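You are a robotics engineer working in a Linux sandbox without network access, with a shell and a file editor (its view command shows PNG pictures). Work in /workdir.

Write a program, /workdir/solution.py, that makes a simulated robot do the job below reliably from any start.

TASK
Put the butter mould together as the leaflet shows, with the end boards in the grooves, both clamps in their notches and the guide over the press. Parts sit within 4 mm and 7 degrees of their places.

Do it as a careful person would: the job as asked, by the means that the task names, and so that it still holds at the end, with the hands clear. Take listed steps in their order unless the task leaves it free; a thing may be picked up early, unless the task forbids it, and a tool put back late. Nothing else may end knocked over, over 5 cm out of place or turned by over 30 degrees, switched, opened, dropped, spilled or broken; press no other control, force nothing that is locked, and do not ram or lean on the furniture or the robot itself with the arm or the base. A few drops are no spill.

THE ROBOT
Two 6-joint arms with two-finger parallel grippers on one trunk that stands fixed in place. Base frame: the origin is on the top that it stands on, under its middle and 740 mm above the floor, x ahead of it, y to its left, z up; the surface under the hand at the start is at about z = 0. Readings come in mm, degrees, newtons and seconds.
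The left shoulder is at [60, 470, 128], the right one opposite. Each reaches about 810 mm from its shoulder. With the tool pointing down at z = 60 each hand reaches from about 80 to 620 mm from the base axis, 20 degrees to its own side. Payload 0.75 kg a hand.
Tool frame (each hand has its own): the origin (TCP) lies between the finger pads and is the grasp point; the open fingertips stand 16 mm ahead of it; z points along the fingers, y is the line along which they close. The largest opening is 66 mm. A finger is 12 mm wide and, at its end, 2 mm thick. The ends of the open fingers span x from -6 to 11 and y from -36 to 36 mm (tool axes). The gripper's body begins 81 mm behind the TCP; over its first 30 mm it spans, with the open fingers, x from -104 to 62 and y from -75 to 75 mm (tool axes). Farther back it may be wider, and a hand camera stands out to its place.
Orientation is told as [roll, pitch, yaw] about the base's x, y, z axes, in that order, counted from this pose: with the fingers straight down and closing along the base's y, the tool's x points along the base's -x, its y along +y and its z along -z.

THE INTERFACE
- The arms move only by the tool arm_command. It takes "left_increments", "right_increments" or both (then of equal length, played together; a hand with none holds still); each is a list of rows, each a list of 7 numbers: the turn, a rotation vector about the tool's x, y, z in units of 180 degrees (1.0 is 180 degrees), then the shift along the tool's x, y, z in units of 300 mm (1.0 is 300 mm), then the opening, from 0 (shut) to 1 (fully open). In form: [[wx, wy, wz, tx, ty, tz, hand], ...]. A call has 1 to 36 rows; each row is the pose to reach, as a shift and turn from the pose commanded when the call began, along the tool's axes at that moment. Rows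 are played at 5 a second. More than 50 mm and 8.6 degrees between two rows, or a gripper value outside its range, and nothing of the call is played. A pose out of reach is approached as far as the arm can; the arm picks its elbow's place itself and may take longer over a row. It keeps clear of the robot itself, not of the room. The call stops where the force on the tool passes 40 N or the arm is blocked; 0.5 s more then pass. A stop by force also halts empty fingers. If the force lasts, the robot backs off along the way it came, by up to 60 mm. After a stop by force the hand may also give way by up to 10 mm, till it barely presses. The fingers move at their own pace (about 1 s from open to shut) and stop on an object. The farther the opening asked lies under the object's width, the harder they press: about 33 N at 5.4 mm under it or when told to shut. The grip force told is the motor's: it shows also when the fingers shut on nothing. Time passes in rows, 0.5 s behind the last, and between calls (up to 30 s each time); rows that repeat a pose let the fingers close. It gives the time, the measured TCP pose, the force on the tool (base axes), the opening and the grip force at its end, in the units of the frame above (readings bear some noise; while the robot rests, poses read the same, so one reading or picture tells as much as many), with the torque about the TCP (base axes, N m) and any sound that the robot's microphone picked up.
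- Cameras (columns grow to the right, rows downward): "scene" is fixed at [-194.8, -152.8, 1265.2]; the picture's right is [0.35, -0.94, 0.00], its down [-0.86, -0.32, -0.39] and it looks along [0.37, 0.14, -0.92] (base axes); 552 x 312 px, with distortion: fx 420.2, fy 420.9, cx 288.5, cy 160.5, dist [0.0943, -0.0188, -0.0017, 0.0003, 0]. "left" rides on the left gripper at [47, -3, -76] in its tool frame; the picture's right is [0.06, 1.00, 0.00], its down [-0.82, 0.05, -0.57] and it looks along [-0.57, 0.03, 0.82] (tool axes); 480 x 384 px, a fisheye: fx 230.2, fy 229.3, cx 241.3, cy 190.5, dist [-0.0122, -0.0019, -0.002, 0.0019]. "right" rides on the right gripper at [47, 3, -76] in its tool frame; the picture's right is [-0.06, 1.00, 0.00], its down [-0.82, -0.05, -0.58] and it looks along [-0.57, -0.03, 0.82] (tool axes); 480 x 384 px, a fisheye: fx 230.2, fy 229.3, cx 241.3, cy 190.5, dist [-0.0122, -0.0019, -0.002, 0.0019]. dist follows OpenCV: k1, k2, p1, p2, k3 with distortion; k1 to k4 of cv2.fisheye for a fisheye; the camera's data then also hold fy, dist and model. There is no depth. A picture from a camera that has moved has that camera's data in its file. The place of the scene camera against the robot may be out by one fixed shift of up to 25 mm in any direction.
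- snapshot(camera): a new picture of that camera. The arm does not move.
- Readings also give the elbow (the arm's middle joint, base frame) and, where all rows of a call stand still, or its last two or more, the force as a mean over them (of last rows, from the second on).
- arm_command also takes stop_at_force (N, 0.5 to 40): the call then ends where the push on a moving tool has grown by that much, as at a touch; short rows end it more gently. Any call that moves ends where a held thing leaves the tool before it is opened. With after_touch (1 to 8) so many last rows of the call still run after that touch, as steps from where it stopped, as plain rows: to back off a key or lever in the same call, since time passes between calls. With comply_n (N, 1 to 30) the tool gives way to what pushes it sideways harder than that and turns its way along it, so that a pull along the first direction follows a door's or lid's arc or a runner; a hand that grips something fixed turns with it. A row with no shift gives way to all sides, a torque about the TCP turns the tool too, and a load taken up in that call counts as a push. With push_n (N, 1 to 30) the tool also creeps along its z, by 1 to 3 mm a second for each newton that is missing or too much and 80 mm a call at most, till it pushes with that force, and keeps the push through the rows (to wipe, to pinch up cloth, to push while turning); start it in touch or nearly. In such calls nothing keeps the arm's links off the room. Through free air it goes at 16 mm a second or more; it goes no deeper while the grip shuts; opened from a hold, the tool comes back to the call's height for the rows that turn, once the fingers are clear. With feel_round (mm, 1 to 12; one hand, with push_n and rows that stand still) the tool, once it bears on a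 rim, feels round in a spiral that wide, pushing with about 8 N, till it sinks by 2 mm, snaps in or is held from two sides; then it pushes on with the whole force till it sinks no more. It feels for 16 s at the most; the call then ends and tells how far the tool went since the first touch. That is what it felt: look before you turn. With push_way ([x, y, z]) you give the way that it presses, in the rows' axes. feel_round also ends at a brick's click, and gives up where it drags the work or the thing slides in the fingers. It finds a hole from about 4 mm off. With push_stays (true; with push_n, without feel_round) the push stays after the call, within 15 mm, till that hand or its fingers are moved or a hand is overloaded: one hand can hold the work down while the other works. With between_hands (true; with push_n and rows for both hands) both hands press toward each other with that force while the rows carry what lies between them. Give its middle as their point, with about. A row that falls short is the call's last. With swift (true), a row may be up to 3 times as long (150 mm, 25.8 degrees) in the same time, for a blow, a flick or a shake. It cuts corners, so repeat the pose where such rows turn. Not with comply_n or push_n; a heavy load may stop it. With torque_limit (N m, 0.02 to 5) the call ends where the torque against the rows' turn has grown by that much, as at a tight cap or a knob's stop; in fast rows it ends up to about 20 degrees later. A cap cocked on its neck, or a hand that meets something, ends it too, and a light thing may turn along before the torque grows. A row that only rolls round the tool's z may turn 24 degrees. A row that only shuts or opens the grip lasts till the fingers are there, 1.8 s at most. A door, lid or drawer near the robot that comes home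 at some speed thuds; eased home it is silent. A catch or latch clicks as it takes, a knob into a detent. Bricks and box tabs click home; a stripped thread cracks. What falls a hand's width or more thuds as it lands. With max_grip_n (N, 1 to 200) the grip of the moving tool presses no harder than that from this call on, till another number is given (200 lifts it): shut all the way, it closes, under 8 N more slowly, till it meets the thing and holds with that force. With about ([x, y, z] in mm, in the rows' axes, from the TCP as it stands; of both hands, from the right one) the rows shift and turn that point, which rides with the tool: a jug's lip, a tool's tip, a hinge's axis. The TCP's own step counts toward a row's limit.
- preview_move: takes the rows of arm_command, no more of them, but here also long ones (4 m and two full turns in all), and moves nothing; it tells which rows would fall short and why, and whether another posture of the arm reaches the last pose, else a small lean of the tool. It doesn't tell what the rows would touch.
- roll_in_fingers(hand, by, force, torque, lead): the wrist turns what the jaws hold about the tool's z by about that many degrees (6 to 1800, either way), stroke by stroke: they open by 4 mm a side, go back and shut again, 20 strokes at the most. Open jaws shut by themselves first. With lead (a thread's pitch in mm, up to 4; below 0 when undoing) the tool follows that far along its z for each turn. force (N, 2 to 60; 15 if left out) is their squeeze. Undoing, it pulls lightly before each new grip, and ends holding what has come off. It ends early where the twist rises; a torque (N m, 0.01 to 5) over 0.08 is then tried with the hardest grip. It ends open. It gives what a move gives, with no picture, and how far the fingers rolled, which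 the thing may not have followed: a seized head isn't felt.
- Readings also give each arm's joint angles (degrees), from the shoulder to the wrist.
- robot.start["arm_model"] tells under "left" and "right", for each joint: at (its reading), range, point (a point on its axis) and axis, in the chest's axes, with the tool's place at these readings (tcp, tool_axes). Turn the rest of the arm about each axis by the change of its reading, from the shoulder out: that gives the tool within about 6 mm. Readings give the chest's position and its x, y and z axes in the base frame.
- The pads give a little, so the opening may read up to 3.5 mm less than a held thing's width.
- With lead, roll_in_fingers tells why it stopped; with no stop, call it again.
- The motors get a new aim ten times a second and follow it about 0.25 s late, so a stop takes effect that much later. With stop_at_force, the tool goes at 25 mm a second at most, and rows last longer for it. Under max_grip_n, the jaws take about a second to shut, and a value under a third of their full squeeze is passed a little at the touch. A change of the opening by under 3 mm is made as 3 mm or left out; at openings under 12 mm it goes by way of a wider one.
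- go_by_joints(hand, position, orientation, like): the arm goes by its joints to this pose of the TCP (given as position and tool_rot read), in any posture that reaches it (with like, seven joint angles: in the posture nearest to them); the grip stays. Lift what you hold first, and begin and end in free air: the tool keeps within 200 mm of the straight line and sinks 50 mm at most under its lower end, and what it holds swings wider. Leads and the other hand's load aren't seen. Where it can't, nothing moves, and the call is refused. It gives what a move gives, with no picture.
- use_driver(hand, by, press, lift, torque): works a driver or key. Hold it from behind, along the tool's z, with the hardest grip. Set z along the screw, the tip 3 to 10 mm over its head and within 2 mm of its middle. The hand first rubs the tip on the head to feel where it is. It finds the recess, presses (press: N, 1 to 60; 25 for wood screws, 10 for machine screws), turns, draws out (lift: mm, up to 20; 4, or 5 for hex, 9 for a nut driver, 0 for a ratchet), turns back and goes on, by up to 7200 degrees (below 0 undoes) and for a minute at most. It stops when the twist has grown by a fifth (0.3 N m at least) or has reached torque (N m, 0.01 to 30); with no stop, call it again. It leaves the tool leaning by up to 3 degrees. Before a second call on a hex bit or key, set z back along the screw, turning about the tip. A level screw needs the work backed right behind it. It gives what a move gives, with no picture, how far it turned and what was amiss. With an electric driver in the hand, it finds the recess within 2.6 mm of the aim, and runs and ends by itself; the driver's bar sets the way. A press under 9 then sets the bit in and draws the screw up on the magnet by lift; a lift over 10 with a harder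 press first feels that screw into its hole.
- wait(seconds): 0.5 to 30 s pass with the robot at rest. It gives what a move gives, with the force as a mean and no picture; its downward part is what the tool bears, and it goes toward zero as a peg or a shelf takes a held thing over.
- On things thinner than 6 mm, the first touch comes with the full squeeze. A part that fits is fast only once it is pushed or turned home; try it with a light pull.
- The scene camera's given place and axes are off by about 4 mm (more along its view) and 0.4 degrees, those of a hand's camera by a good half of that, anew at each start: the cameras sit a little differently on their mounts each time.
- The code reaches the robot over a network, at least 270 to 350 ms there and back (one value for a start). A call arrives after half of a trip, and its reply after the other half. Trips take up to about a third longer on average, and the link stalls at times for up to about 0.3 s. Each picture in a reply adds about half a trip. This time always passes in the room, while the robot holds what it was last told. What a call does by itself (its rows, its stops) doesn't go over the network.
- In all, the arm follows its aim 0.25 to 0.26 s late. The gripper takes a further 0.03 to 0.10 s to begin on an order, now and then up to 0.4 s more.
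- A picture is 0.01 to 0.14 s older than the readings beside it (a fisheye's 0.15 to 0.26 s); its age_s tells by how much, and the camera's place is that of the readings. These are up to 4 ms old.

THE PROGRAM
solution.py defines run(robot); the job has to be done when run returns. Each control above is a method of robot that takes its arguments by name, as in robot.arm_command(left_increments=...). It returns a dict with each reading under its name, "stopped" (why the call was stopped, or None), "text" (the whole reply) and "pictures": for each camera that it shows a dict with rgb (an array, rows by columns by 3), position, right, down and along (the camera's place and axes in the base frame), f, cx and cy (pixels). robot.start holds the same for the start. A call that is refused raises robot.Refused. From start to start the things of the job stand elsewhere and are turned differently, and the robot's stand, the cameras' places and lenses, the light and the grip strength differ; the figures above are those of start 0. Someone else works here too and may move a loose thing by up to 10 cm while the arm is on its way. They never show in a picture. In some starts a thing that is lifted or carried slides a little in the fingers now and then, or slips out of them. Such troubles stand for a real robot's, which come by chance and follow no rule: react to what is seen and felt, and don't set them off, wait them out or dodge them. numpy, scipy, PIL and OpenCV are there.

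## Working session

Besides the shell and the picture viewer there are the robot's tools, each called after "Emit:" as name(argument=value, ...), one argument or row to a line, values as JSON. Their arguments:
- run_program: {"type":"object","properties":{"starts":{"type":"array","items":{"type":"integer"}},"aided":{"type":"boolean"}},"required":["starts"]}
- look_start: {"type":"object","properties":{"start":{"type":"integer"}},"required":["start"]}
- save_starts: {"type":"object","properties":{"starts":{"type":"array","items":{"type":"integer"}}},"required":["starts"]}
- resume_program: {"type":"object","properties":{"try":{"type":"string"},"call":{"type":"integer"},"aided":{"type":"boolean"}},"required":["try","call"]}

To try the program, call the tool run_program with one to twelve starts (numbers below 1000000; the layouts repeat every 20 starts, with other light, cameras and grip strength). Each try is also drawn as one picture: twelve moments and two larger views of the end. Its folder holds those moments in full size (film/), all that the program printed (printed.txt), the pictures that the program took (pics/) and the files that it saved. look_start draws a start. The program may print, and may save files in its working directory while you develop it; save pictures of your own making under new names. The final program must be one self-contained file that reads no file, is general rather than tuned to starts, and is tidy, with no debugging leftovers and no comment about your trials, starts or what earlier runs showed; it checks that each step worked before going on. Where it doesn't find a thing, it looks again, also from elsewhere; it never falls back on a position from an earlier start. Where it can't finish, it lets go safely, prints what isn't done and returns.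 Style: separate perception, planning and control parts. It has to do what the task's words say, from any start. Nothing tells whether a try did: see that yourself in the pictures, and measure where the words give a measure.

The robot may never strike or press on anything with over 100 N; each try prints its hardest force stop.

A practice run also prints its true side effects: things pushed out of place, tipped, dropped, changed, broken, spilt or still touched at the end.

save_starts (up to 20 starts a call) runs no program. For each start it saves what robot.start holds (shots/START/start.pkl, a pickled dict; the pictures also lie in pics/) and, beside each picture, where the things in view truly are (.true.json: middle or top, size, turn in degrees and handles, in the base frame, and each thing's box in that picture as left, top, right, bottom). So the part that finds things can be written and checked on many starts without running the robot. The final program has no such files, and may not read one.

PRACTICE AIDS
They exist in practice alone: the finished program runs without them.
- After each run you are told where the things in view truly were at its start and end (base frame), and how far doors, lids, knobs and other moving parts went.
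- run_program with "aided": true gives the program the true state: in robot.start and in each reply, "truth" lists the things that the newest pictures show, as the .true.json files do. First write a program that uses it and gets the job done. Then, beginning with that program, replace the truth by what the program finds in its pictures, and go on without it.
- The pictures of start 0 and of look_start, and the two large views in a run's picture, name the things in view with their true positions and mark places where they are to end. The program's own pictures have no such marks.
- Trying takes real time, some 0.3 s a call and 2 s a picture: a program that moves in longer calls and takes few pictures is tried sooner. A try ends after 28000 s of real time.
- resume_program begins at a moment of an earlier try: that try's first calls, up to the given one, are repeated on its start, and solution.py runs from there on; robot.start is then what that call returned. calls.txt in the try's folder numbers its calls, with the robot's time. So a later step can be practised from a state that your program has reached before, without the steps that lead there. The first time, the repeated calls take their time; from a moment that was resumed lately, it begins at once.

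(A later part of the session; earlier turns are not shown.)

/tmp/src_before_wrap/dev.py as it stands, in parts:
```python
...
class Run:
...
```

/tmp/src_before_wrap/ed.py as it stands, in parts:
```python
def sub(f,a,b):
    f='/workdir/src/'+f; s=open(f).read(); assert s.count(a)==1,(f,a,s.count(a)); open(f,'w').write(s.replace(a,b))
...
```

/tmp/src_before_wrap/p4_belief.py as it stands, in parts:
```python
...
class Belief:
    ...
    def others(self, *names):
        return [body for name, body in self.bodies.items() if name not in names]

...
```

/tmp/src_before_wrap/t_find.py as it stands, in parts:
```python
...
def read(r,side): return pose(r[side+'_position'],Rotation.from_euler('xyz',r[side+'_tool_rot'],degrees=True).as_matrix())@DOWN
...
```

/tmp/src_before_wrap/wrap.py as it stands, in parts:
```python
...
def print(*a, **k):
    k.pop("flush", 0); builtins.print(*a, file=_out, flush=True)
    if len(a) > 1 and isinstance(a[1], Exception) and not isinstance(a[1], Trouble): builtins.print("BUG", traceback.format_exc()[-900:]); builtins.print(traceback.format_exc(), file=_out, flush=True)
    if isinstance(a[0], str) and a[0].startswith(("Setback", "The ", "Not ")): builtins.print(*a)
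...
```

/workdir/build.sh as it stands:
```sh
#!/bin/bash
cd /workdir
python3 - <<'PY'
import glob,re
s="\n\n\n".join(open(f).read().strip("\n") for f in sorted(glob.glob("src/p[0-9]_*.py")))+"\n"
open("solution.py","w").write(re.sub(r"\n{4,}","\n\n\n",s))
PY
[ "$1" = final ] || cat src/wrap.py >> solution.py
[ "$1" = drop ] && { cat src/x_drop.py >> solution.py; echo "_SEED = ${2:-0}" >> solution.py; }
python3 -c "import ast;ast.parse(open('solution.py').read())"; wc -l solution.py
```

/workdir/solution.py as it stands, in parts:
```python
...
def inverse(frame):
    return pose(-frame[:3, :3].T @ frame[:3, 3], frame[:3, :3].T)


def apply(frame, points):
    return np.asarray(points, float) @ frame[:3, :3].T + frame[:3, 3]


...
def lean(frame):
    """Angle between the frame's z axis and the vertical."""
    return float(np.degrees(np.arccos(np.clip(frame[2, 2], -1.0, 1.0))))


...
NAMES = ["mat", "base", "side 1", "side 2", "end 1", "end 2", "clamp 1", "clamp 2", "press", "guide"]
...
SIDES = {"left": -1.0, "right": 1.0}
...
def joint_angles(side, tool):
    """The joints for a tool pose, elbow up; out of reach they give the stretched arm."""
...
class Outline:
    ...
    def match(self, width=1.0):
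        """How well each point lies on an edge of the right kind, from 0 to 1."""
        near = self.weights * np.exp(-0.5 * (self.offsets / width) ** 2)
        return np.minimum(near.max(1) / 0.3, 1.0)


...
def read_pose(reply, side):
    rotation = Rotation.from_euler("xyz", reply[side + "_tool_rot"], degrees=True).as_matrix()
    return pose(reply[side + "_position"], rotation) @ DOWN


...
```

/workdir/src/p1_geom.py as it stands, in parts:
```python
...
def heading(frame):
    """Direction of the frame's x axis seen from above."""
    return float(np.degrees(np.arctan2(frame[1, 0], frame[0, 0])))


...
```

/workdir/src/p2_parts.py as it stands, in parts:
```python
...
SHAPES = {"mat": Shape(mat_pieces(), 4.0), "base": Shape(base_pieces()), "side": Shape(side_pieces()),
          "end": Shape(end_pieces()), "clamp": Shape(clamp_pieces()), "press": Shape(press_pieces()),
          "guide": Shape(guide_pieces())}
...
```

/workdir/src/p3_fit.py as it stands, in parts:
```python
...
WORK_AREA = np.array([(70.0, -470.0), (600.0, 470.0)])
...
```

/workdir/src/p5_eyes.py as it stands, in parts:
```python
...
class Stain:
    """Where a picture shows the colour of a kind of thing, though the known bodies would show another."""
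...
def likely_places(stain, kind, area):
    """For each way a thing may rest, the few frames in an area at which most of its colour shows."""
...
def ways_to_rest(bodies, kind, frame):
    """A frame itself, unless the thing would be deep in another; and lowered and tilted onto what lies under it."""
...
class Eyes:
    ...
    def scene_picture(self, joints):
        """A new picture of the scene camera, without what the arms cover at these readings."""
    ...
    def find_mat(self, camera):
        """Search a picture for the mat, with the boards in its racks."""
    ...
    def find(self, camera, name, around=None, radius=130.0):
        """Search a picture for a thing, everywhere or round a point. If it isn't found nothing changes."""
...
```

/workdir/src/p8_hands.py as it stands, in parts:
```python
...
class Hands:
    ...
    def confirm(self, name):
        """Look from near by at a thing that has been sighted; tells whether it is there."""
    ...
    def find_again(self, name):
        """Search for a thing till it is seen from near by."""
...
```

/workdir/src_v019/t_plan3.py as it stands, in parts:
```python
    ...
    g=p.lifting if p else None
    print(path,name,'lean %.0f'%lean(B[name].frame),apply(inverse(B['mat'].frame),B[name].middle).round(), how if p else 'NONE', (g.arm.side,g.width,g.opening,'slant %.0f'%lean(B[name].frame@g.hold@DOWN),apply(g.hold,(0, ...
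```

```bash
cd /workdir; cat src/p9_job.py; cat src/wrap.py
```

```text
# ======================================================================================
# Planning: the job, step by step
# ======================================================================================

class Job:
    SETBACKS, REPEATS = 14, 4                      # the program gives up after so many, or so many of one kind

    def __init__(self, robot):
        self.hands = Hands(robot)
        self.belief, self.eyes, self.arms = self.hands.belief, self.hands.eyes, self.hands.arms

    def missing(self):
        return [seat for seat in SEATS if seat not in self.eyes.seated]

    def run(self):
        """Whatever goes wrong, the hands are freed, and the job is taken up again from what can be seen."""
        setbacks, done = Counter(), False
        while not done and sum(setbacks.values()) < self.SETBACKS and max(setbacks.values(), default=0) < self.REPEATS:
            try:
                self.free_hands()
                self.assemble()
                done = True
            except Exception as trouble:
                print("Setback:", trouble)
                setbacks[str(trouble)] += 1
        self.withdraw()
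        if done:
            print("The mould is put together.")
        else:
            print("Not done:", ", ".join(self.missing()) or "the last check of the mould")

    def withdraw(self):
        """End with both hands empty and clear of the things."""
        for _ in range(self.REPEATS):
            try:
                self.free_hands()
                for arm in self.arms.values():
                    self.hands.park(arm)
                return
            except Exception as trouble:
                print("The hands aren't clear yet:", trouble)

    def assemble(self):
        self.survey()
        if self.eyes.seated:
            self.review(self.eyes.seated)
        else:
            self.settle_base()
        while self.missing():
            self.fit_part(kind_of(self.missing()[0]))
        self.review(SEATS)

    def free_hands(self):
        """After a setback: stand down what is still held, and lift the open fingers clear."""
        for arm in self.arms.values():
            name = self.hands.held_by(arm)
            if name and name != "base":
                arm.set_opening(0.0)
                if self.hands.still_holds(arm):
                    self.hands.put_down(arm)
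                else:
                    self.belief[name].frame = arm.tool @ self.hands.carried(arm)
                    self.eyes.lose(name)
            if arm.opening < FULL_OPENING or self.hands.held_by(arm):
                self.hands.let_go(arm)

    def survey(self):
        """Find the mat and every part: with the scene camera, and with the hands' what that doesn't show."""
        camera = self.hands.overview()
        if "mat" in self.belief.bodies:
            self.eyes.take_stock(camera)
        elif not any(self.eyes.find_mat(view) for view, _ in self.hands.views_of_table()):
            raise Trouble("the mat can't be found")
        lost = [name for name in NAMES if name not in self.belief.bodies]
        sighted = [name for name in lost if self.eyes.find(camera, name)]
        for name in lost:
            if name not in sighted or (name in self.eyes.stood and not self.hands.confirm(name)):
                self.hands.find_again(name)

    def settle_base(self):
        """See with both hands that the base stands firmly on the mat and in reach; if not, move it there."""
        belief, hands = self.belief, self.hands
        for side in ("right", "left", None, None, None, None, None):
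            arms = [self.arms[side]] if side else None
            seen = hands.inspect(belief["base"].middle + (30, 0, 0), 270.0, "base", arms=arms)
            if seen is not None and not seen.get("base"):
                hands.find_again("base")
            elif side != "right":
                if workable(belief, self.arms, belief["base"].frame, SEATS, (0, -18, 18)):
                    return
                self.move_base()
        raise Trouble("the base can't be brought to a good place")

    def move_base(self):
        """Bring the base to a workable place, or first take a part out of its way."""
        if plan_base_move(self.belief, self.arms):
            self.hands.shift_base(self.hands.approach("base", lambda: plan_base_move(self.belief, self.arms)))
            return
        clearing = plan_clearing(self.belief, self.arms)
        if clearing is None:
            raise Trouble("there is no room to move the base")
        self.set_aside(*clearing)

    def set_aside(self, name, keep_clear=()):
        """Put a part on a free place of the mat."""
        plan = self.hands.approach(name, lambda: plan_lifting(self.belief, self.arms.values(), name))
        self.hands.lift(name, plan)
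        self.hands.put_down(plan.lifting.arm, keep_clear)

    def plan_fitting(self, name):
        """How to bring a part to a free seat of its kind; None if there is no way."""
        belief, arms = self.belief, list(self.arms.values())
        seats = [seat for seat in self.missing() if kind_of(seat) == kind_of(name)]
        goals = {seat: seat_frame(belief, seat, self.eyes.seated) for seat in seats}
        planners = [plan_direct] + [plan_handover] * (lean(belief[name].frame) > 15 and not self.lies_askew(name))
        plans = filter(None, [planner(belief, arms, name, goals) for planner in planners])
        return max(plans, key=lambda plan: lean(plan.putting.hold) - 20 * (plan.offer is not None), default=None)

    def choose_part(self, kind):
        """A part of this kind that can be fitted; if need be, things are first laid where there is more room."""
        names = [name for name in self.loose() if kind_of(name) == kind]
        names.sort(key=lambda name: name not in self.eyes.stood)
        for attempt in range(4):
            for name in names:
                if self.plan_fitting(name):
                    return name
            name = names[attempt % len(names)]
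            if name in self.eyes.firm:
                self.make_room(name)
            else:
                self.hands.find_again(name)
        raise Trouble(f"there is no way to take the {names[0]} to its seat")

    def loose(self):
        return [name for name in NAMES if name in self.belief.bodies and name not in ("mat", *self.eyes.group("base"))]

    def lies_askew(self, name):
        """A lying end board only just fits between the fingers, and has to lie flat for that."""
        return kind_of(name) == "end" and 7 < slope(self.belief[name]) < 45

    def make_room(self, name):
        """Push or lay a part where it is easier to take; if the fingers can't get at it, move one of its neighbours."""
        belief, body, arms = self.belief, self.belief[name], list(self.arms.values())
        if body.kind in ("side", "end") and slope(body) < 45:
            if (self.lies_askew(name) or not plan_lifting(belief, arms, name)) and plan_slide(belief, arms, name):
                return self.hands.slide(name, self.hands.approach(name, lambda: plan_slide(belief, arms, name)))
        gaps = {other: body.shape.gap(apply(inverse(body.frame) @ belief[other].frame, belief[other].shape.skin), 60.0)
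                for other in self.loose()}
        for other in sorted(gaps, key=gaps.get):
            if gaps[other] < 45.0 and plan_lifting(belief, arms, other):
                return self.set_aside(other, [shift(*body.middle[:2], MAT_TOP)])
        raise Trouble(f"the fingers can't get at the {name}")

    def fit_part(self, kind):
        """Take a part of this kind and put it into a free seat."""
        hands, seated, name = self.hands, self.eyes.seated, self.choose_part(kind)
        plan = hands.approach(name, lambda: self.plan_fitting(name))
        hands.lift(name, plan)

        def place():
            return seat_frame(self.belief, plan.seat, seated) @ plan.half

        arm = plan.putting.arm
        Insertion(hands, arm, place).run()
        hands.let_go(arm, HANDLING[kind].release)
        self.eyes.seat(name, plan.seat, place())
        arm.move(arm.raised(arm.tool, 15.0))
        self.review([plan.seat] + [other for other in seated if kind == "end" and kind_of(other) == "side"], arm)

    def views_of_mould(self, arm=None):
        """Pictures that show the mould: from where an arm is, then from over its middle and from beyond its ends."""
        hands = self.hands
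        if arm and self.eyes.shows_mould(hands.look(arm, "base")):
            yield hands.camera
        for along in (0.0, 110.0, -110.0):
            verdict = hands.inspect(apply(self.belief["base"].frame, (along, 0, 70)), 175.0, "base")
            if verdict is not None and self.eyes.shows_mould(verdict):
                yield hands.camera
            elif verdict is not None:
                hands.find_again("base")

    def review(self, seats, arm=None):
        """See that the parts sit right in these seats; put right the first one that doesn't."""
        clamped = all(kind_of(seat) != "clamp" for seat in self.missing())      # then the clamps tell how the sides sit
        doubtful = {seat: [] for seat in seats if not (clamped and kind_of(seat) == "side")}
        for camera in self.views_of_mould(arm):
            for seat, sightings in list(doubtful.items()):
                sightings += filter(None, [self.eyes.examine(camera, seat)])
                if sightings:
                    merits, share = sum(merits for merits, _ in sightings), max(share for _, share in sightings)
                    if share > Eyes.PRESENT and merits[0] > merits[1:].max() + Eyes.SURPRISE:
                        del doubtful[seat]
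            if not doubtful:
                return
        for seat in (seat for seat in SEATS if len(doubtful.get(seat, ())) >= 2):
            merits, share = sum(merits for merits, _ in doubtful[seat]), max(share for _, share in doubtful[seat])
            if share < Eyes.PRESENT or merits.max() > merits[0] + Eyes.SURPRISE * (5 if kind_of(seat) == "side" else 2):
                self.put_right(seat, ways_to_sit(kind_of(seat))[merits.argmax()] if share > Eyes.PRESENT else None)
                raise Trouble(f"the part in the seat {seat} didn't sit right")

    def put_right(self, seat, way):
        """Stand up a side that leans; otherwise take off what came after the part, so that it is fitted anew."""
        belief, seated = self.belief, self.eyes.seated
        name = seated[seat]
        if way is not None:
            belief.attach(name, belief["base"].frame @ SEATS[seat] @ way, "base", spread(1.0, 1.5))
            if kind_of(seat) == "side" and lean(way) > 12:
                upright = seat_frame(belief, seat, seated)
                self.hands.straighten(name, plan_straightening(self.arms.values(), upright), upright)
                return
        while seat in seated:
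            _, part = seated.popitem()
            if part != name:
                self.set_aside(part)
        if way is None:
            self.eyes.lose(name)


def run(robot):
    Job(robot).run()


# ---- development wrapper
import pickle, time, traceback
_run = run
_KIND = {'butter mould base':'base','long mould side':'side','mould end board':'end','mould clamp':'clamp','butter press':'press','press guide':'guide','butter mould board':'mat'}
class _Log:
    def __init__(s, robot): s.r = robot; s.start = robot.start; s.log = [("start", {}, robot.start)]; s.Refused = robot.Refused; s.t = 0
    def __getattr__(s, k):
        def f(**kw):
            r = getattr(s.r, k)(**kw); s.log.append((k, kw, r)); s.t = r.get("time", s.t)
            if r.get("stopped") or "out of reach" in r.get("text", ""): print("   TEXT", r["text"][:400].replace("\n", " | "))
            return r
        return f
def _things(r):
    t = r.get('truth') or []
    return t['things'] if isinstance(t, dict) else t
def _truth(L, B, name):
    c = [t for t in _things(L.log[-1][2]) if _KIND.get(t['name']) == kind_of(name)]
    mat = [t for t in _things(L.start) if _KIND.get(t['name']) == 'mat']
    if not c or not mat or name not in B.bodies: return ''
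    G = shift(*mat[0]['centre'][:2]) @ turn('z', wrap(mat[0]['yaw'] + 90, 180)) @ inverse(shift(*B['mat'].frame[:2, 3]) @ turn('z', heading(B['mat'].frame)))
    p = apply(G @ B[name].frame, (0, 0, B[name].shape.high[2] / 2)); t = min(c, key=lambda t: np.linalg.norm(t['centre'] - p))
    return f"{p - t['centre']} {lean(B[name].frame):.1f}/{t['tilt']}"
def _trace(L):
    np.set_printoptions(precision=1, suppress=True, linewidth=200)
    look, follow, opening = Hands.look, Arm.follow, Arm.set_opening
    def tlook(self, arm, wanted=None):
        B = self.belief; before = inverse(B['mat'].frame) @ arm.tool; pre = (B.save(), set(self.eyes.firm), dict(self.eyes.seated), wanted, dict(self.eyes.last_told)); t0 = time.process_time()
        v = look(self, arm, wanted); L.views.append((len(L.log) - 1, B.save(), arm.width, pre)); h = ""
        for n in (wanted, self.held_by(arm)):
            if n: h += f" |{n} <{self.eyes.match.get(n,0):.2f}> {_truth(L, B, n)}"
        if arm.side in B.held:
            g = inverse(self.carried(arm)); h += f" hold {g[:3,3]} {Rotation.from_matrix((g@inverse(DOWN))[:3,:3]).as_euler('xyz',degrees=True)}"
        print(f"  #{len(L.log)-1} v{len(L.views)-1} t{L.t:.0f} {arm.side[0]} {time.process_time()-t0:.1f}s d{twist_between(before,inverse(B['mat'].frame)@arm.tool)[:3]}", " ".join(k.upper().replace(" ","") for k, x in v.items() if not x), h, flush=True)
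        return v
    def tfollow(self, path, touching=False):
        follow(self, path, touching); t = twist_between(self.mount.tool(path[-1]), self.tool); r = L.log[-1][2]
        print(f"    #{len(L.log)-1} {self.side[0]} n{len(path)}{'T' if touching else ''} at{self.tool[:3,3]} miss{t[:3]}{np.degrees(t[3:])} F{np.array(r[self.side+'_wrist_force'])} w{self.width}", flush=True)
    def topen(self, o):
        opening(self, o); print(f"    #{len(L.log)-1} opening {o:.0f} -> {self.width} f{L.log[-1][2][self.side+'_gripper_force']} at{self.tool[:3,3]}")
    Hands.look, Arm.follow, Arm.set_opening = tlook, tfollow, topen
    examine = Eyes.examine
    def texamine(self, camera, seat):
        r = examine(self, camera, seat); n = self.seated[seat]
        print(f"{n}: examined q{r[1] if r else 0:.2f} margin {r[0][0] - r[0][1:].max() if r else 0:.0f}"); return r
    Eyes.examine = texamine
    find = Eyes.find
    def tfind(self, camera, name, *a):
        t0 = time.process_time(); r = find(self, camera, name, *a); B = self.belief
        print(f"== find {name} {camera.name} #{len(L.log)-1} {r} {time.process_time()-t0:.0f}s", (f"q{self.match[name]:.2f} {apply(inverse(B['mat'].frame), B[name].middle)} lean {lean(B[name].frame):.0f} " + _truth(L, B, name)) if r else ""); return r
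    Eyes.find = tfind
    for cls, names in ((Job, "fit_part move_base set_aside put_right"), (Hands, "find_again shift_base straighten take put_down hand_over roll_on slide confirm"), (Insertion, "pass_gate sink descend line_up")):
        for name in names.split():
            if hasattr(cls, name):
                def make(name, f, cls):
                    def g(self, *a, **k):
                        if cls is not Insertion: print("==", name, [x for x in a if isinstance(x, str)], flush=True)
                        r = f(self, *a, **k)
                        if cls is Insertion: o = self.offsets(); print("   --", name, a[:1], a[1][:2, 3] if len(a) > 1 else "", r, "off", o.mean(0), "ends", o[:2].mean(0), o[2:].mean(0), flush=True)
                        return r
                    return g
                setattr(cls, name, make(name, getattr(cls, name), cls))
import builtins, sys
_out = open("trace.txt", "w") if "/workdir/src" not in sys.path else sys.stdout
def print(*a, **k):
    k.pop("flush", 0); builtins.print(*a, file=_out, flush=True)
    if len(a) > 1 and isinstance(a[1], Exception) and not isinstance(a[1], Trouble): builtins.print("BUG", traceback.format_exc()[-900:]); builtins.print(traceback.format_exc(), file=_out, flush=True)
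    if isinstance(a[0], str) and a[0].startswith(("Setback", "The ", "Not ")): builtins.print(*a)
def run(robot):
    L = _Log(robot); L.views = []; _trace(L)
    try:
        _run(L)
    except Exception:
        traceback.print_exc(file=sys.stdout); print(traceback.format_exc())
    finally:
        if type(robot).__name__ != "Replay": pickle.dump((L.log, L.views), open("log.pkl", "wb"))
```

```bash
cd /workdir; cat src/dev.py; sed -n 1,30p src/t_find.py; diff src_v019/p5_eyes.py src/p5_eyes.py | head -150
```

```text
import sys,time,pickle,json,glob; sys.path.insert(0,'/workdir/src')
from viewer import grid,lab,pics
for _f in sorted(glob.glob('/workdir/src/p[0-9]_*.py')): exec(compile(open(_f).read(),_f,'exec'))
np.set_printoptions(linewidth=220,suppress=True,precision=2)
KIND={'butter mould base':'base','long mould side':'side','mould end board':'end','mould clamp':'clamp','butter press':'press','press guide':'guide','butter mould board':'mat'}
def truth_frames(things):
    out={}; n={}
    for t in sorted(things,key=lambda t:abs(t['centre'][1])):
        k=KIND.get(t['name'])
        if not k: continue
        n[k]=n.get(k,0)+1; name=k+(' %d'%n[k] if k in('side','end','clamp') else '')
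        yaw=t['yaw']+(90 if k in('end','clamp','guide','mat') else 0)
        F=shift(*t['centre'])@turn('z',yaw)
        if t['tilt']>45: F=F@turn('x',t['tilt'])
        out[name]=F@shift(z=-(11.5 if k=='mat' else SHAPES[k].high[2]/2))
    return out
def shot(n):
    s=pickle.load(open(f'/workdir/shots/{n}/start.pkl','rb')); return s,truth_frames(json.load(open(f'/workdir/shots/{n}/pics/000_scene.true.json'))['things'])
def overlay(cam,bodies,S=2,rgb=None,held=None):
    im=cv2.resize(np.ascontiguousarray(np.clip(cam.rgb if rgb is None else rgb,0,255)[...,::-1].astype(np.uint8)),None,fx=S,fy=S,interpolation=cv2.INTER_CUBIC)
    m=cv2.resize(cam.usable,None,fx=S,fy=S,interpolation=cv2.INTER_NEAREST); im[m==0]=im[m==0]*.75+[30,0,30]
    for b in bodies:
        o=Outline(cam,b,bodies,held=b.name==held)
        if o.count:
            o.search(cam,3)
            for p,m in zip(o.pixels,o.match()): cv2.circle(im,(int((p[0]+.5)*S),int((p[1]+.5)*S)),1,(255,0,0) if m>.5 else (0,0,255),-1)
    return im
class Run:
        s.log,s.views=pickle.load(open(f'/workdir/runs/{path}/log.pkl','rb')); s.start=s.log[0][2]
        class R: start=s.start
        s.job=Job(R); s.B=s.job.belief; s.E=s.job.eyes
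    def cam(s,v):
        i,saved,w=s.views[v][:3]; s.B.restore(saved); (name,p),=s.log[i][2]['pictures'].items()
        c=Camera(name,p); j=i
        while s.log[j][0]=='snapshot': j-=1
        c.told=read_pose(s.log[j][2],name); keep=s.B.save(); s.job.eyes.prepare(c,w); s.B.restore(keep); s.B.aim(c); return c
    def things(s,i):
        while 'truth' not in s.log[i][2]: i-=1
        t=s.log[i][2]['truth']; return t['things'] if isinstance(t,dict) else t
    def show(s,vs,out='/workdir/view/a.png',n=2,S=2,crop=(40,0,440,310)):
        ims=[]
        for v in vs:
            c=s.cam(v); im=overlay(c,s.B.others(),S,held=s.B.held.get(c.name,[0])[0])[crop[1]*S:crop[3]*S,crop[0]*S:crop[2]*S][::-1,::-1]; ims.append(lab(im,v))
        cv2.imwrite(out,grid(ims,n))
def pe(F): return np.r_[F[:3,3],Rotation.from_matrix(F[:3,:3]).as_euler('xyz',degrees=True)]
def sd(B,n): return np.sqrt(np.diag(B.doubt)[B.rows[n]])*[1,1,1,57.3,57.3,57.3]
exec(open('src/dev.py').read())
def read(r,side): return pose(r[side+'_position'],Rotation.from_euler('xyz',r[side+'_tool_rot'],degrees=True).as_matrix())@DOWN
def report(B,T):
    out=''; M=B['mat'].frame@inverse(T['mat'])
    for k in NAMES[1:]:
        if k in('side 1','side 2','end 1','end 2'): continue
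        if k not in B.bodies: out+=f' {k[0]}:--'; continue
        b=B[k]; t=min((M@T[j] for j in T if kind_of(j)==b.kind),key=lambda f:np.linalg.norm(apply(f,b.shape.middle)-b.middle))
        out+=' %s:%.0f/%.0f%s'%(k[0],np.linalg.norm(apply(t,b.shape.middle)-b.middle),wrap(heading(t)-heading(b.frame),180),'L' if abs(lean(t)-lean(b.frame))>45 else '')
    return 'mat%s %.1f'%((B['mat'].frame-T['mat'])[:2,3].round(),heading(B['mat'].frame)-heading(T['mat']))+out
import os
ims=[]
for n in [int(a) for a in sys.argv[1:]] or range(20):
    s,T=shot(n); t0=time.time()
    cams={k:Camera(k,p) for k,p in s['pictures'].items()}
    B=Belief({'scene':FixedMount(),**{k:HandMount(k,inverse(read(s,k))@cams[k].told) for k in SIDES}}); E=Eyes(None,B)
    B.aim(cams['scene'])
    for side in SIDES:
        for pts in arm_hulls(side,joint_angles(side,read(s,side))):
            if apply(inverse(cams['scene'].frame),pts)[:,2].min()>0 and '-m' in os.environ.get('M',''): cams['scene'].hide(pts,2)
    if not E.find_mat(cams['scene']): print(n,'NO MAT'); continue
    for k in('base','press','guide','clamp 1','clamp 2'): E.find(cams['scene'],k)
    r=report(B,T); t1=time.time(); V=''
    for k in SIDES:
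        cams[k].told=read(s,k); E.prepare(cams[k],66); v=E.track(cams[k]); V+=' '+k[0]+':'+','.join(j[0] if x else j[0].upper() for j,x in v.items())
    print(n,r,'|',report(B,T),V,'%.0f+%.0fs'%(t1-t0,time.time()-t1),flush=True)
    if len(sys.argv)>1:
        for k in cams: B.aim(cams[k])
        ims+=[cv2.resize(overlay(cams[k],B.others()),(640,512) if k!='scene' else (905,512),interpolation=cv2.INTER_AREA)[:,-772 if k=='scene' else 0:][:,:640] for k in('scene','left','right')]
if ims: cv2.imwrite('view/a.png',grid(ims,3))
7c7,8
<     span, level, rim = {"side": (90, 0, 9), "clamp": (SLOT_Y, CLAMP_LEG, 8), "guide": (SLOT_Y + 7, 0, 12)}.get(kind, (50, 0, 10))
---
>     sizes = {"side": (90, 0, 9), "clamp": (SLOT_Y, CLAMP_LEG, 8), "guide": (SLOT_Y + 7, 0, 12)}
>     span, level, rim = sizes.get(kind, (50, 0, 10))
10c11,12
<         ways += [shift(z=level + rim / 2) @ turn("y", math.degrees(end * rim / span / 2)) @ shift(z=-level) for end in (-1, 1)]
---
>         slant = math.degrees(rim / span / 2)
>         ways += [shift(z=level + rim / 2) @ turn("y", angle) @ shift(z=-level) for angle in (-slant, slant)]
12c14
<         ways += [shift(z=6.0) @ turn("x", angle) @ shift(z=-4.5) for angle in (-17, 17)]
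---
>         ways += [shift(z=6.0) @ turn("x", angle) @ shift(z=-4.5) for angle in (-17, 17)] + [turn("z", 180)]
44c46,47
<         shade = np.clip(error[:, :1], -0.7, 0.0) * np.where(np.asarray(material)[..., None] < FELT, Outline.SHADOW, (1, 0, 0))
---
>         wooden = np.asarray(material)[..., None] < FELT
>         shade = np.clip(error[:, :1], -0.7, 0.0) * np.where(wooden, Outline.SHADOW, (1, 0, 0))
50c53,54
<         rivals = [self._misfit(seen, self.expected)] + [self._misfit(seen, wood) + 3.0 for wood in self.WOODS if wood != self.own]
---
>         rivals = [self._misfit(seen, self.expected)]
>         rivals += [self._misfit(seen, wood) + 3.0 for wood in self.WOODS if wood != self.own]
52,53c56,58
<         evidence = np.clip((np.min(rivals, axis=0) - self._misfit(seen, self.own)) / 4, least, 1).reshape(self.usable.shape)
<         return cv2.GaussianBlur((evidence * self.usable).astype(np.float32), (0, 0), 0.8)
---
>         evidence = np.clip((np.min(rivals, axis=0) - self._misfit(seen, self.own)) / 4, least, 1)
>         evidence = evidence.reshape(self.usable.shape) * self.usable
>         return cv2.GaussianBlur(evidence.astype(np.float32), (0, 0), 0.8)
92c97,98
<             scores *= np.where(apart < 50, 0.8, 1.0) * ~np.outer(np.abs(wrap(yaws - yaws[way], period)) < 25, apart < 20)
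---
>             same = np.outer(np.abs(wrap(yaws - yaws[way], period)) < 25, apart < 20)
>             scores *= np.where(apart < 50, 0.8, 1.0) * ~same
108a115,124
> def places_on_mould(bodies, base, kind, free_seats):
>     """Frames from which to look for a part that has fallen into a free seat, or onto the base or the mould."""
>     places = [base @ SEATS[seat] @ way for seat in free_seats if kind_of(seat) == kind for way in ways_to_sit(kind)]
>     for rest, yaw, aside in itertools.product(resting_poses(kind)[:2], range(0, 180, 15), range(-48, 49, 16)):
>         frame = base @ turn("z", yaw) @ shift(y=aside) @ rest
>         points = apply(frame, SHAPES[kind].skin)
>         places.append(shift(z=np.percentile(heights_under(bodies, points) - points[:, 2], 99)) @ frame)
>     return places
> 
> 
137a154,157
> def best_of(sightings, count):
>     return sorted(sightings, key=lambda each: -each.merit)[:count]
> 
> 
161c181,182
<             return [name] + [body.name for body in self.belief.others(name, *(held for held, _ in self.belief.held.values()))]
---
>             held = [part for part, _ in self.belief.held.values()]
>             return [name] + [body.name for body in self.belief.others(name, *held)]
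209c230,231
<             sighting = Sighting(fit.quality(*belief.bodies), fit.quality("mat"), 1.0, belief["mat"].frame, belief.save())
---
>             merit, share = fit.quality(*belief.bodies), fit.quality("mat")
>             sighting = Sighting(merit, share, 1.0, belief["mat"].frame, belief.save())
217c239
<             sightings = [attempt(each.frame) for each in sorted(sightings, key=lambda each: -each.merit)[:count]]
---
>             sightings = [attempt(each.frame) for each in best_of(sightings, count)]
225,226c247,249
<         """See in a picture of the scene whether the mat has been shifted, and which loose parts have left their places."""
<         self._follow(camera, self.group("mat"), [self.doubt_at_rest("mat", mm, mm / 4) for mm in (0.1, 8.0, 35.0)], self.PRESENT)
---
>         """See in a picture of the scene whether the mat has been shifted, and which loose parts have gone."""
>         moves = [self.doubt_at_rest("mat", mm, mm / 4) for mm in (0.1, 8.0, 35.0)]
>         self._follow(camera, self.group("mat"), moves, self.PRESENT)
228,230c251,253
<             if not self._follow(camera, [body.name], [self.doubt_at_rest(body.name, 1.5, 1.5)], self.PRESENT).get(body.name, True):
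<                 if self.match[body.name] < self.PRESENT:
<                     self.lose(body.name)
---
>             verdict = self._follow(camera, [body.name], [self.doubt_at_rest(body.name, 1.5, 1.5)], self.PRESENT)
>             if not verdict.get(body.name, True) and self.match[body.name] < self.PRESENT:
>                 self.lose(body.name)
259,266c282,319
<         sightings += [attempt(each.frame) for each in sorted(sightings, key=lambda each: -each.merit)[:3] if each.share < 0.9]
<         mistaken = [middle for other, middle in self.mistaken if other == name and not camera.fisheye]
<         sightings = [each for each in sightings if each.share > self.MATCHED and each.share * each.cover > self.FOUND
<                      and all(np.linalg.norm(apply(each.frame, SHAPES[kind].middle) - middle) > 25 for middle in mistaken)]
<         if not sightings:
<             return False
<         best = max(sightings, key=lambda each: each.merit)
<         self.match[name] = best.share
---
>         sightings += [attempt(each.frame) for each in best_of(sightings, 3) if each.share < 0.9]
>         sightings = [each for each in sightings if each.share > self.MATCHED and each.share * each.cover > self.FOUND]
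>         for middle in (middle for other, middle in self.mistaken if other == name and not camera.fisheye):
>             sightings = [each for each in sightings if math.dist(apply(each.frame, SHAPES[kind].middle), middle) > 25]
>         if sightings:
>             self._adopt(name, best_of(sightings, 1)[0], saved)
>         return bool(sightings)
> 
>     def find_on_mould(self, camera, name):
>         """Wood hardly shows on wood: search a near picture of the mould for a fallen part by its edges."""
>         belief, kind, mould = self.belief, kind_of(name), self.group("base")
>         belief.aim(camera)
>         saved, others = belief.save(), belief.others(name)
>         stain, bare = Stain(camera, others, kind), agreement(camera, [belief[part] for part in mould], others)
> 
>         def attempt(frame):
>             belief.put(name, frame, spread((4.0, 4.0, 2.0), (3.0, 3.0, 5.0)))
>             share = belief.observe(camera, [name]).quality(name)
>             merit = agreement(camera, [belief[part] for part in (name, *mould)], belief.others()) - bare
>             sighting = Sighting(merit, share, stain.explained(belief[name])[1], belief[name].frame, belief.save())
>             belief.restore(saved)
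>             belief.aim(camera)
>             return sighting
> 
>         frames = places_on_mould(others, belief["base"].frame, kind, set(SEATS) - set(self.seated))
>         sightings = [attempt(frame) for frame in frames if stain.explained(Body(name, frame))[1] > -0.35]
>         for count in (8, 4, 2):
>             best = best_of([each for each in sightings if each.cover > -0.15], count)
>             sightings += [attempt(each.frame @ turn("z", angle)) for each in best for angle in (0, 180)]
>         sightings = [each for each in sightings if each.merit > 15 and each.share > self.MATCHED and each.cover > -0.15]
>         if sightings:
>             self._adopt(name, best_of(sightings, 1)[0], saved)
>         return bool(sightings)
> 
>     def _adopt(self, name, sighting, before):
>         """Believe a sighting from now on."""
>         belief, group = self.belief, self.group(name)
>         self.match[name] = sighting.share
268c321
<         belief.restore(best.belief)
---
>         belief.restore(sighting.belief)
272,273c325
<             self._choose_symmetry(belief[name], saved[0].get(name))
<         return True
---
>             self._choose_symmetry(belief[name], before[0].get(name))
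276c328
<         """Whether a thing is where a near picture has just been searched for it; unless it fits well, try other poses."""
---
>         """Whether a thing is where a near picture has just been searched for it; unless it fits well, try anew."""
297c349,350
<             body.frame = min((body.frame @ half for half in half_turns(body.kind)), key=lambda frame: distance(before, frame)[1])
---
>             frames = [body.frame @ half for half in half_turns(body.kind)]
>             body.frame = min(frames, key=lambda frame: distance(before, frame)[1])
305,306c358,361
<             floor = heights_under(self.belief.others(name), feet[:, None] + [(-6, -6, 0), (-6, 6, 0), (6, -6, 0), (6, 6, 0)])
<             if np.ptp(floor) > 2.0 or abs(wrap(lean(body.frame), 90)) > 3.0 or abs(feet[:, 2].min() - floor.mean()) > 4.0:
```

View /workdir/view/a.png

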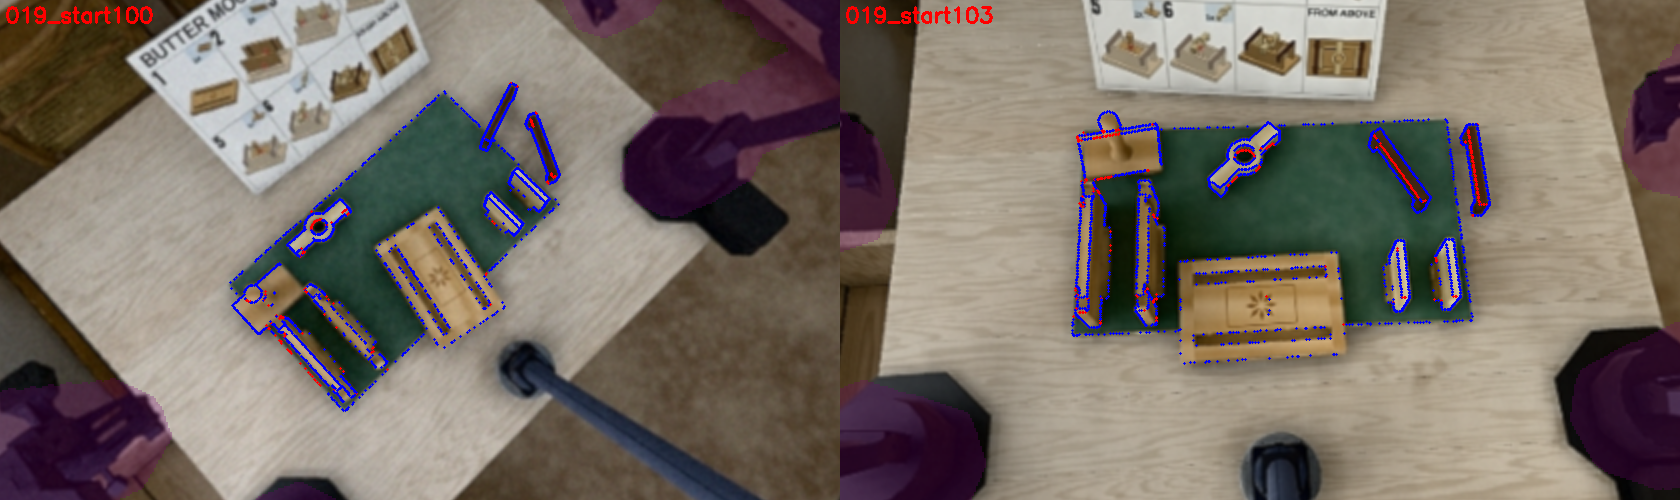

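```bash
cd /workdir; python3 - <<'E'
import json
for t in json.load(open('shots/3/pics/000_scene.true.json'))['things']: print(t['name'],t['centre'],t['yaw'],t['tilt'])
E
ls runs | tail -30; ls runs/019_start103; cat src/check.py; cat src/stats.py
```

```text
butter mould base [217.0, 11.0, 22.0] 90.0 2
long mould side [295.0, 159.0, 48.0] 178.0 0
mould end board [241.0, -175.0, 44.0] -92.0 0
mould clamp [405.0, -196.0, 30.0] 117.0 0
long mould side [297.0, 234.0, 48.0] -2.0 0
mould end board [240.0, -240.0, 44.0] -92.0 0
mould clamp [403.0, -307.0, 19.0] -91.0 0
butter press [463.0, 200.0, 61.0] 93.0 0
press guide [440.0, 22.0, 25.0] 43.0 0
butter mould board [346.0, -7.0, 12.0] -92.0 0
butter mould leaflet [654.0, 20.0, 133.0] -96.0 0
018_start72
018_start73
018_start74
018_start76
018_start77
018_start78
019_start100
019_start101
019_start102
019_start103
019_start104
019_start105
019_start106
019_start107
019_start108
019_start109
019_start110
019_start111
020_start112
020_start113
020_start114
020_start115
020_start116
020_start117
020_start118
020_start119
020_start120
020_start121
020_start122
020_start123
calls.txt
film
film.png
log.pkl
pics
printed.txt
solution.py
trace.txt
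"""Lines: start, then x y z yaw for base side end clamp side end clamp press guide (the order of the reply)."""
import sys, numpy as np
K = "base side end clamp side end clamp press guide".split()
G = dict(side=[(0, 42, 40), (0, -42, 40)], end=[(60, 0, 45), (-60, 0, 45)], clamp=[(77, 0, 68), (-77, 0, 68)], press=[(0, 0, 62)], guide=[(0, 0, 79)])
for line in sys.stdin:
    v = line.split()
    if not v: continue
    a = np.array(v[1:], float).reshape(9, 4); b = a[0]; c, s = np.cos(np.radians(b[3])), np.sin(np.radians(b[3]))
    worst, turn, used = (0, ""), 0, set()
    for k, p in zip(K[1:], a[1:]):
        d = p[:3] - b[:3]; d = np.array([c * d[0] + s * d[1], -s * d[0] + c * d[1], d[2]])
        e = [np.linalg.norm(d - g) for g in G[k]]; used.add((k, int(np.argmin(e))))
        worst = max(worst, (min(e), k)); turn = max(turn, abs((p[3] - b[3] + 90) % 180 - 90))
    print(v[0], f"worst {worst[0]:.1f} mm ({worst[1]}), turn {turn:.0f} deg,", "OK" if worst[0] < 4 and turn < 7 and len(used) == 8 else "FAILED")
import sys,re,glob,os
for d in sorted(sum([glob.glob(f'/workdir/runs/{a}*') for a in sys.argv[1:]],[])):
    f=d+('/trace.txt' if os.path.exists(d+'/trace.txt') else '/printed.txt'); out=''; t=0
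    for l in open(f):
        if m:=re.match(r"== fit_part \['(\w)",l): out+=' '+m[1].upper()
        elif m:=re.search(r'pass_gate \((\d+).*\] (True|False)',l): out+='+' if m[2]=='True' else f'-{m[1]}'
        elif m:=re.match(r'== (find_again|shift_base|set_aside|straighten|hand_over|search|put_right|roll_on|put_down)',l): out+=f' <{m[1]}>'
        elif l.startswith(('Setback','Traceback','Not in','The ')): out+=' !!'+l.strip().replace('Setback: ','')[:70]+'!!'
        elif '-v' in sys.argv and (m:=re.match(r'(\w)[\w ]+: examined .* margin (\S+)',l)): out+=f'({m[1]}{m[2]})'
        if m:=re.search(r' t(\d+) ',l): t=m[1]
    print(d.split('/')[-1],t,out)
```

```bash
cd /workdir; export OMP_NUM_THREADS=1; cat > /tmp/t_cmp.py <<'E'
import sys
src=sys.argv.pop(1)
code=open('src/dev.py').read().replace("'/workdir/src/p[0-9]_*.py'","'%s/p[0-9]_*.py'"%src)
exec(code)
exec(open('src/t_find.py').read().split('import os')[0].split('\n',2)[2].split('\n',0)[0]) if 0 else None
for path in sys.argv[1:]:
    R=Run(path)
    for i,(k,kw,r) in enumerate(R.log):
        if k=='snapshot' and kw['camera']=='scene': break
    class Rb:
        def snapshot(s,camera): return R.log[i][2]
    E,B=R.E,R.B; E.robot=Rb(); j=i
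    while R.log[j][0]=='snapshot': j-=1
    print(i,j,[ (k,kw.get('camera')) for k,kw,r in R.log[:6]])
    cam=E.scene_picture({s:joint_angles(s,read_pose(R.log[j][2],s)) for s in SIDES})
    E.find_mat(cam)
    for k in NAMES:
        if k not in B.bodies:
            E.find(cam,k); print(src,k,'q%.2f'%E.match[k],apply(inverse(B['mat'].frame),B[k].middle),'lean %.0f'%lean(B[k].frame))
E
(python3 /tmp/t_cmp.py /workdir/src_v019 019_start103 > /tmp/o1 2>&1 &) ; python3 /tmp/t_cmp.py /workdir/src 019_start103; sleep 3; cat /tmp/o1; diff <(sed -n '/^def likely_places/,/^def find_lens/p' runs/019_start103/solution.py) <(sed -n '/^def likely_places/,/^def find_lens/p' src_v019/p5_eyes.py)
```

```text
3 2 [('start', None), ('arm_command', None), ('arm_command', None), ('snapshot', 'scene'), ('snapshot', 'scene'), ('arm_command', None)]
/workdir/src base q0.98 [-128.06   15.49   20.12] lean 3
/workdir/src clamp 1 q0.87 [  63.57 -187.1    29.95] lean 0
/workdir/src clamp 2 q0.81 [  65.64 -298.27   18.89] lean 0
/workdir/src press q0.84 [136.01 220.63  27.43] lean 114
/workdir/src guide q0.85 [93.52 32.37 24.69] lean 0
3 2 [('start', None), ('arm_command', None), ('arm_command', None), ('snapshot', 'scene'), ('snapshot', 'scene'), ('arm_command', None)]
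/workdir/src_v019 base q0.98 [-128.06   15.49   20.12] lean 3
/workdir/src_v019 clamp 1 q0.87 [  63.57 -187.1    29.95] lean 0
/workdir/src_v019 clamp 2 q0.81 [  65.64 -298.27   18.89] lean 0
/workdir/src_v019 press q0.84 [136.01 220.63  27.43] lean 114
/workdir/src_v019 guide q0.85 [93.52 32.37 24.69] lean 0
```

```bash
cd /workdir; export OMP_NUM_THREADS=1; cat > /tmp/t_cmp2.py <<'E'
import sys
exec(open('src/dev.py').read())
_S=Sighting
class Sighting(_S):
    def __init__(s,*a):
        _S.__init__(s,*a)
        if SHOW: print('  m%.0f q%.2f c%.2f'%a[:3],apply(inverse(B['mat'].frame),apply(a[3],SHAPES['press'].middle)),'lean %.0f yaw %.0f'%(lean(a[3]),heading(a[3])))
SHOW=False
for path in sys.argv[1:]:
    R=Run(path)
    for i,(k,kw,r) in enumerate(R.log):
        if k=='snapshot' and kw['camera']=='scene': break
    class Rb:
        def snapshot(s,camera): return R.log[i][2]
    E,B=R.E,R.B; E.robot=Rb(); j=i
    while R.log[j][0]=='snapshot': j-=1
    cam=E.scene_picture({s:joint_angles(s,read_pose(R.log[j][2],s)) for s in SIDES})
    E.find_mat(cam)
    for k in NAMES:
        if k not in B.bodies:
            SHOW=k=='press'
            if SHOW:
                st=Stain(cam,B.others(),'press')
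                for f in likely_places(st,'press',WORK_AREA): print('cand',apply(inverse(B['mat'].frame),apply(f,SHAPES['press'].middle)),'lean %.0f yaw %.0f'%(lean(f),heading(f)),len(ways_to_rest(B.others(),'press',f)))
            E.find(cam,k)
E
python3 /tmp/t_cmp2.py 019_start103
```

```text
cand [113.31 209.61  61.66] lean 0 yaw 90 1
cand [113.31 209.61  61.66] lean 0 yaw 60 1
cand [113.31 209.61  61.66] lean 0 yaw 130 1
cand [101.32 209.2   61.67] lean 0 yaw 160 1
cand [ 95.93 191.01  34.96] lean 104 yaw -20 1
cand [136.89 222.42  34.96] lean 104 yaw 100 2
cand [ 82.92 220.58  34.96] lean 104 yaw -140 1
cand [ 76.72 226.37  42.47] lean 116 yaw -60 1
cand [125.3  210.02  42.46] lean 116 yaw -150 1
cand [ 66.56 172.    42.47] lean 116 yaw 20 2
  m315 q0.93 c0.80 [117.76 212.28  55.9 ] lean 2 yaw 93
  m98 q0.48 c0.60 [113.7  213.96  61.02] lean 5 yaw 119
  m218 q0.58 c0.68 [113.21 209.6   61.35] lean 2 yaw 61
  m39 q0.37 c0.20 [ 97.92 201.45  63.08] lean 9 yaw 156
  m20 q0.42 c0.44 [ 87.38 194.11  33.96] lean 101 yaw -23
  m382 q0.84 c0.74 [136.01 220.63  27.43] lean 114 yaw 104
  m159 q0.82 c0.75 [136.74 220.93  24.96] lean 115 yaw 104
  m21 q0.33 c0.25 [ 83.29 217.92  34.89] lean 108 yaw -138
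  m54 q0.39 c0.52 [ 79.95 219.04  41.25] lean 117 yaw -70
  m18 q0.41 c0.25 [126.51 207.63  41.74] lean 110 yaw 170
  m11 q0.39 c0.32 [ 69.07 182.32  42.2 ] lean 115 yaw 35
  m12 q0.42 c0.08 [ 67.32 166.02  93.82] lean 73 yaw -151
  m164 q0.85 c0.78 [137.82 220.38  23.95] lean 116 yaw 101
  m225 q0.59 c0.68 [113.5  209.5   60.42] lean 3 yaw 60
```

```bash
cd /workdir; python3 - <<'E'
exec(open('src/ed.py').read())
sub('src/p9_job.py','''        for name in lost:
            if name not in sighted or (name in self.eyes.stood and not self.hands.confirm(name)):
                self.hands.find_again(name)
''','''        doubtful = [name for name in sighted if name in self.eyes.stood or lean(self.belief[name].frame) > 15]
        for name in lost:
            if name not in sighted or (name in doubtful and not self.hands.confirm(name)):
                self.hands.find_again(name)
''')
E
cat src/ed.py; sed -n '/def survey/,/def settle_base/p' src/p9_job.py; ./build.sh
```

```text
def sub(f,a,b):
    f='/workdir/src/'+f; s=open(f).read(); assert s.count(a)==1,(f,a,s.count(a)); open(f,'w').write(s.replace(a,b))
def between(f,a,b,new):
    f='/workdir/src/'+f; s=open(f).read(); i=s.index(a); j=s.index(b,i) if b else len(s); open(f,'w').write(s[:i]+new+s[j:])
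    def survey(self):
        """Find the mat and every part: with the scene camera, and with the hands' what that doesn't show."""
        camera = self.hands.overview()
        if "mat" in self.belief.bodies:
            self.eyes.take_stock(camera)
        elif not any(self.eyes.find_mat(view) for view, _ in self.hands.views_of_table()):
            raise Trouble("the mat can't be found")
        lost = [name for name in NAMES if name not in self.belief.bodies]
        sighted = [name for name in lost if self.eyes.find(camera, name)]
        for name in lost:
            if name not in sighted or (name in self.eyes.stood and not self.hands.confirm(name)):
                self.hands.find_again(name)

    def settle_base(self):
2754 solution.py
Traceback (most recent call last):
  File "<stdin>", line 2, in <module>
  File "<string>", line 2, in sub
FileNotFoundError: [Errno 2] No such file or directory: '/workdir/src/src/p9_job.py'
```

```bash
cd /workdir; python3 - <<'E'
exec(open('src/ed.py').read())
sub('p9_job.py','''        for name in lost:
            if name not in sighted or (name in self.eyes.stood and not self.hands.confirm(name)):
                self.hands.find_again(name)
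''','''        doubtful = [name for name in sighted if name in self.eyes.stood or lean(self.belief[name].frame) > 15]
        for name in lost:
            if name not in sighted or (name in doubtful and not self.hands.confirm(name)):
                self.hands.find_again(name)
''')
E
sed -n '/def survey/,/def settle_base/p' src/p9_job.py; ./build.sh
```

```text
    def survey(self):
        """Find the mat and every part: with the scene camera, and with the hands' what that doesn't show."""
        camera = self.hands.overview()
        if "mat" in self.belief.bodies:
            self.eyes.take_stock(camera)
        elif not any(self.eyes.find_mat(view) for view, _ in self.hands.views_of_table()):
            raise Trouble("the mat can't be found")
        lost = [name for name in NAMES if name not in self.belief.bodies]
        sighted = [name for name in lost if self.eyes.find(camera, name)]
        doubtful = [name for name in sighted if name in self.eyes.stood or lean(self.belief[name].frame) > 15]
        for name in lost:
            if name not in sighted or (name in doubtful and not self.hands.confirm(name)):
                self.hands.find_again(name)

    def settle_base(self):
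2755 solution.py
```

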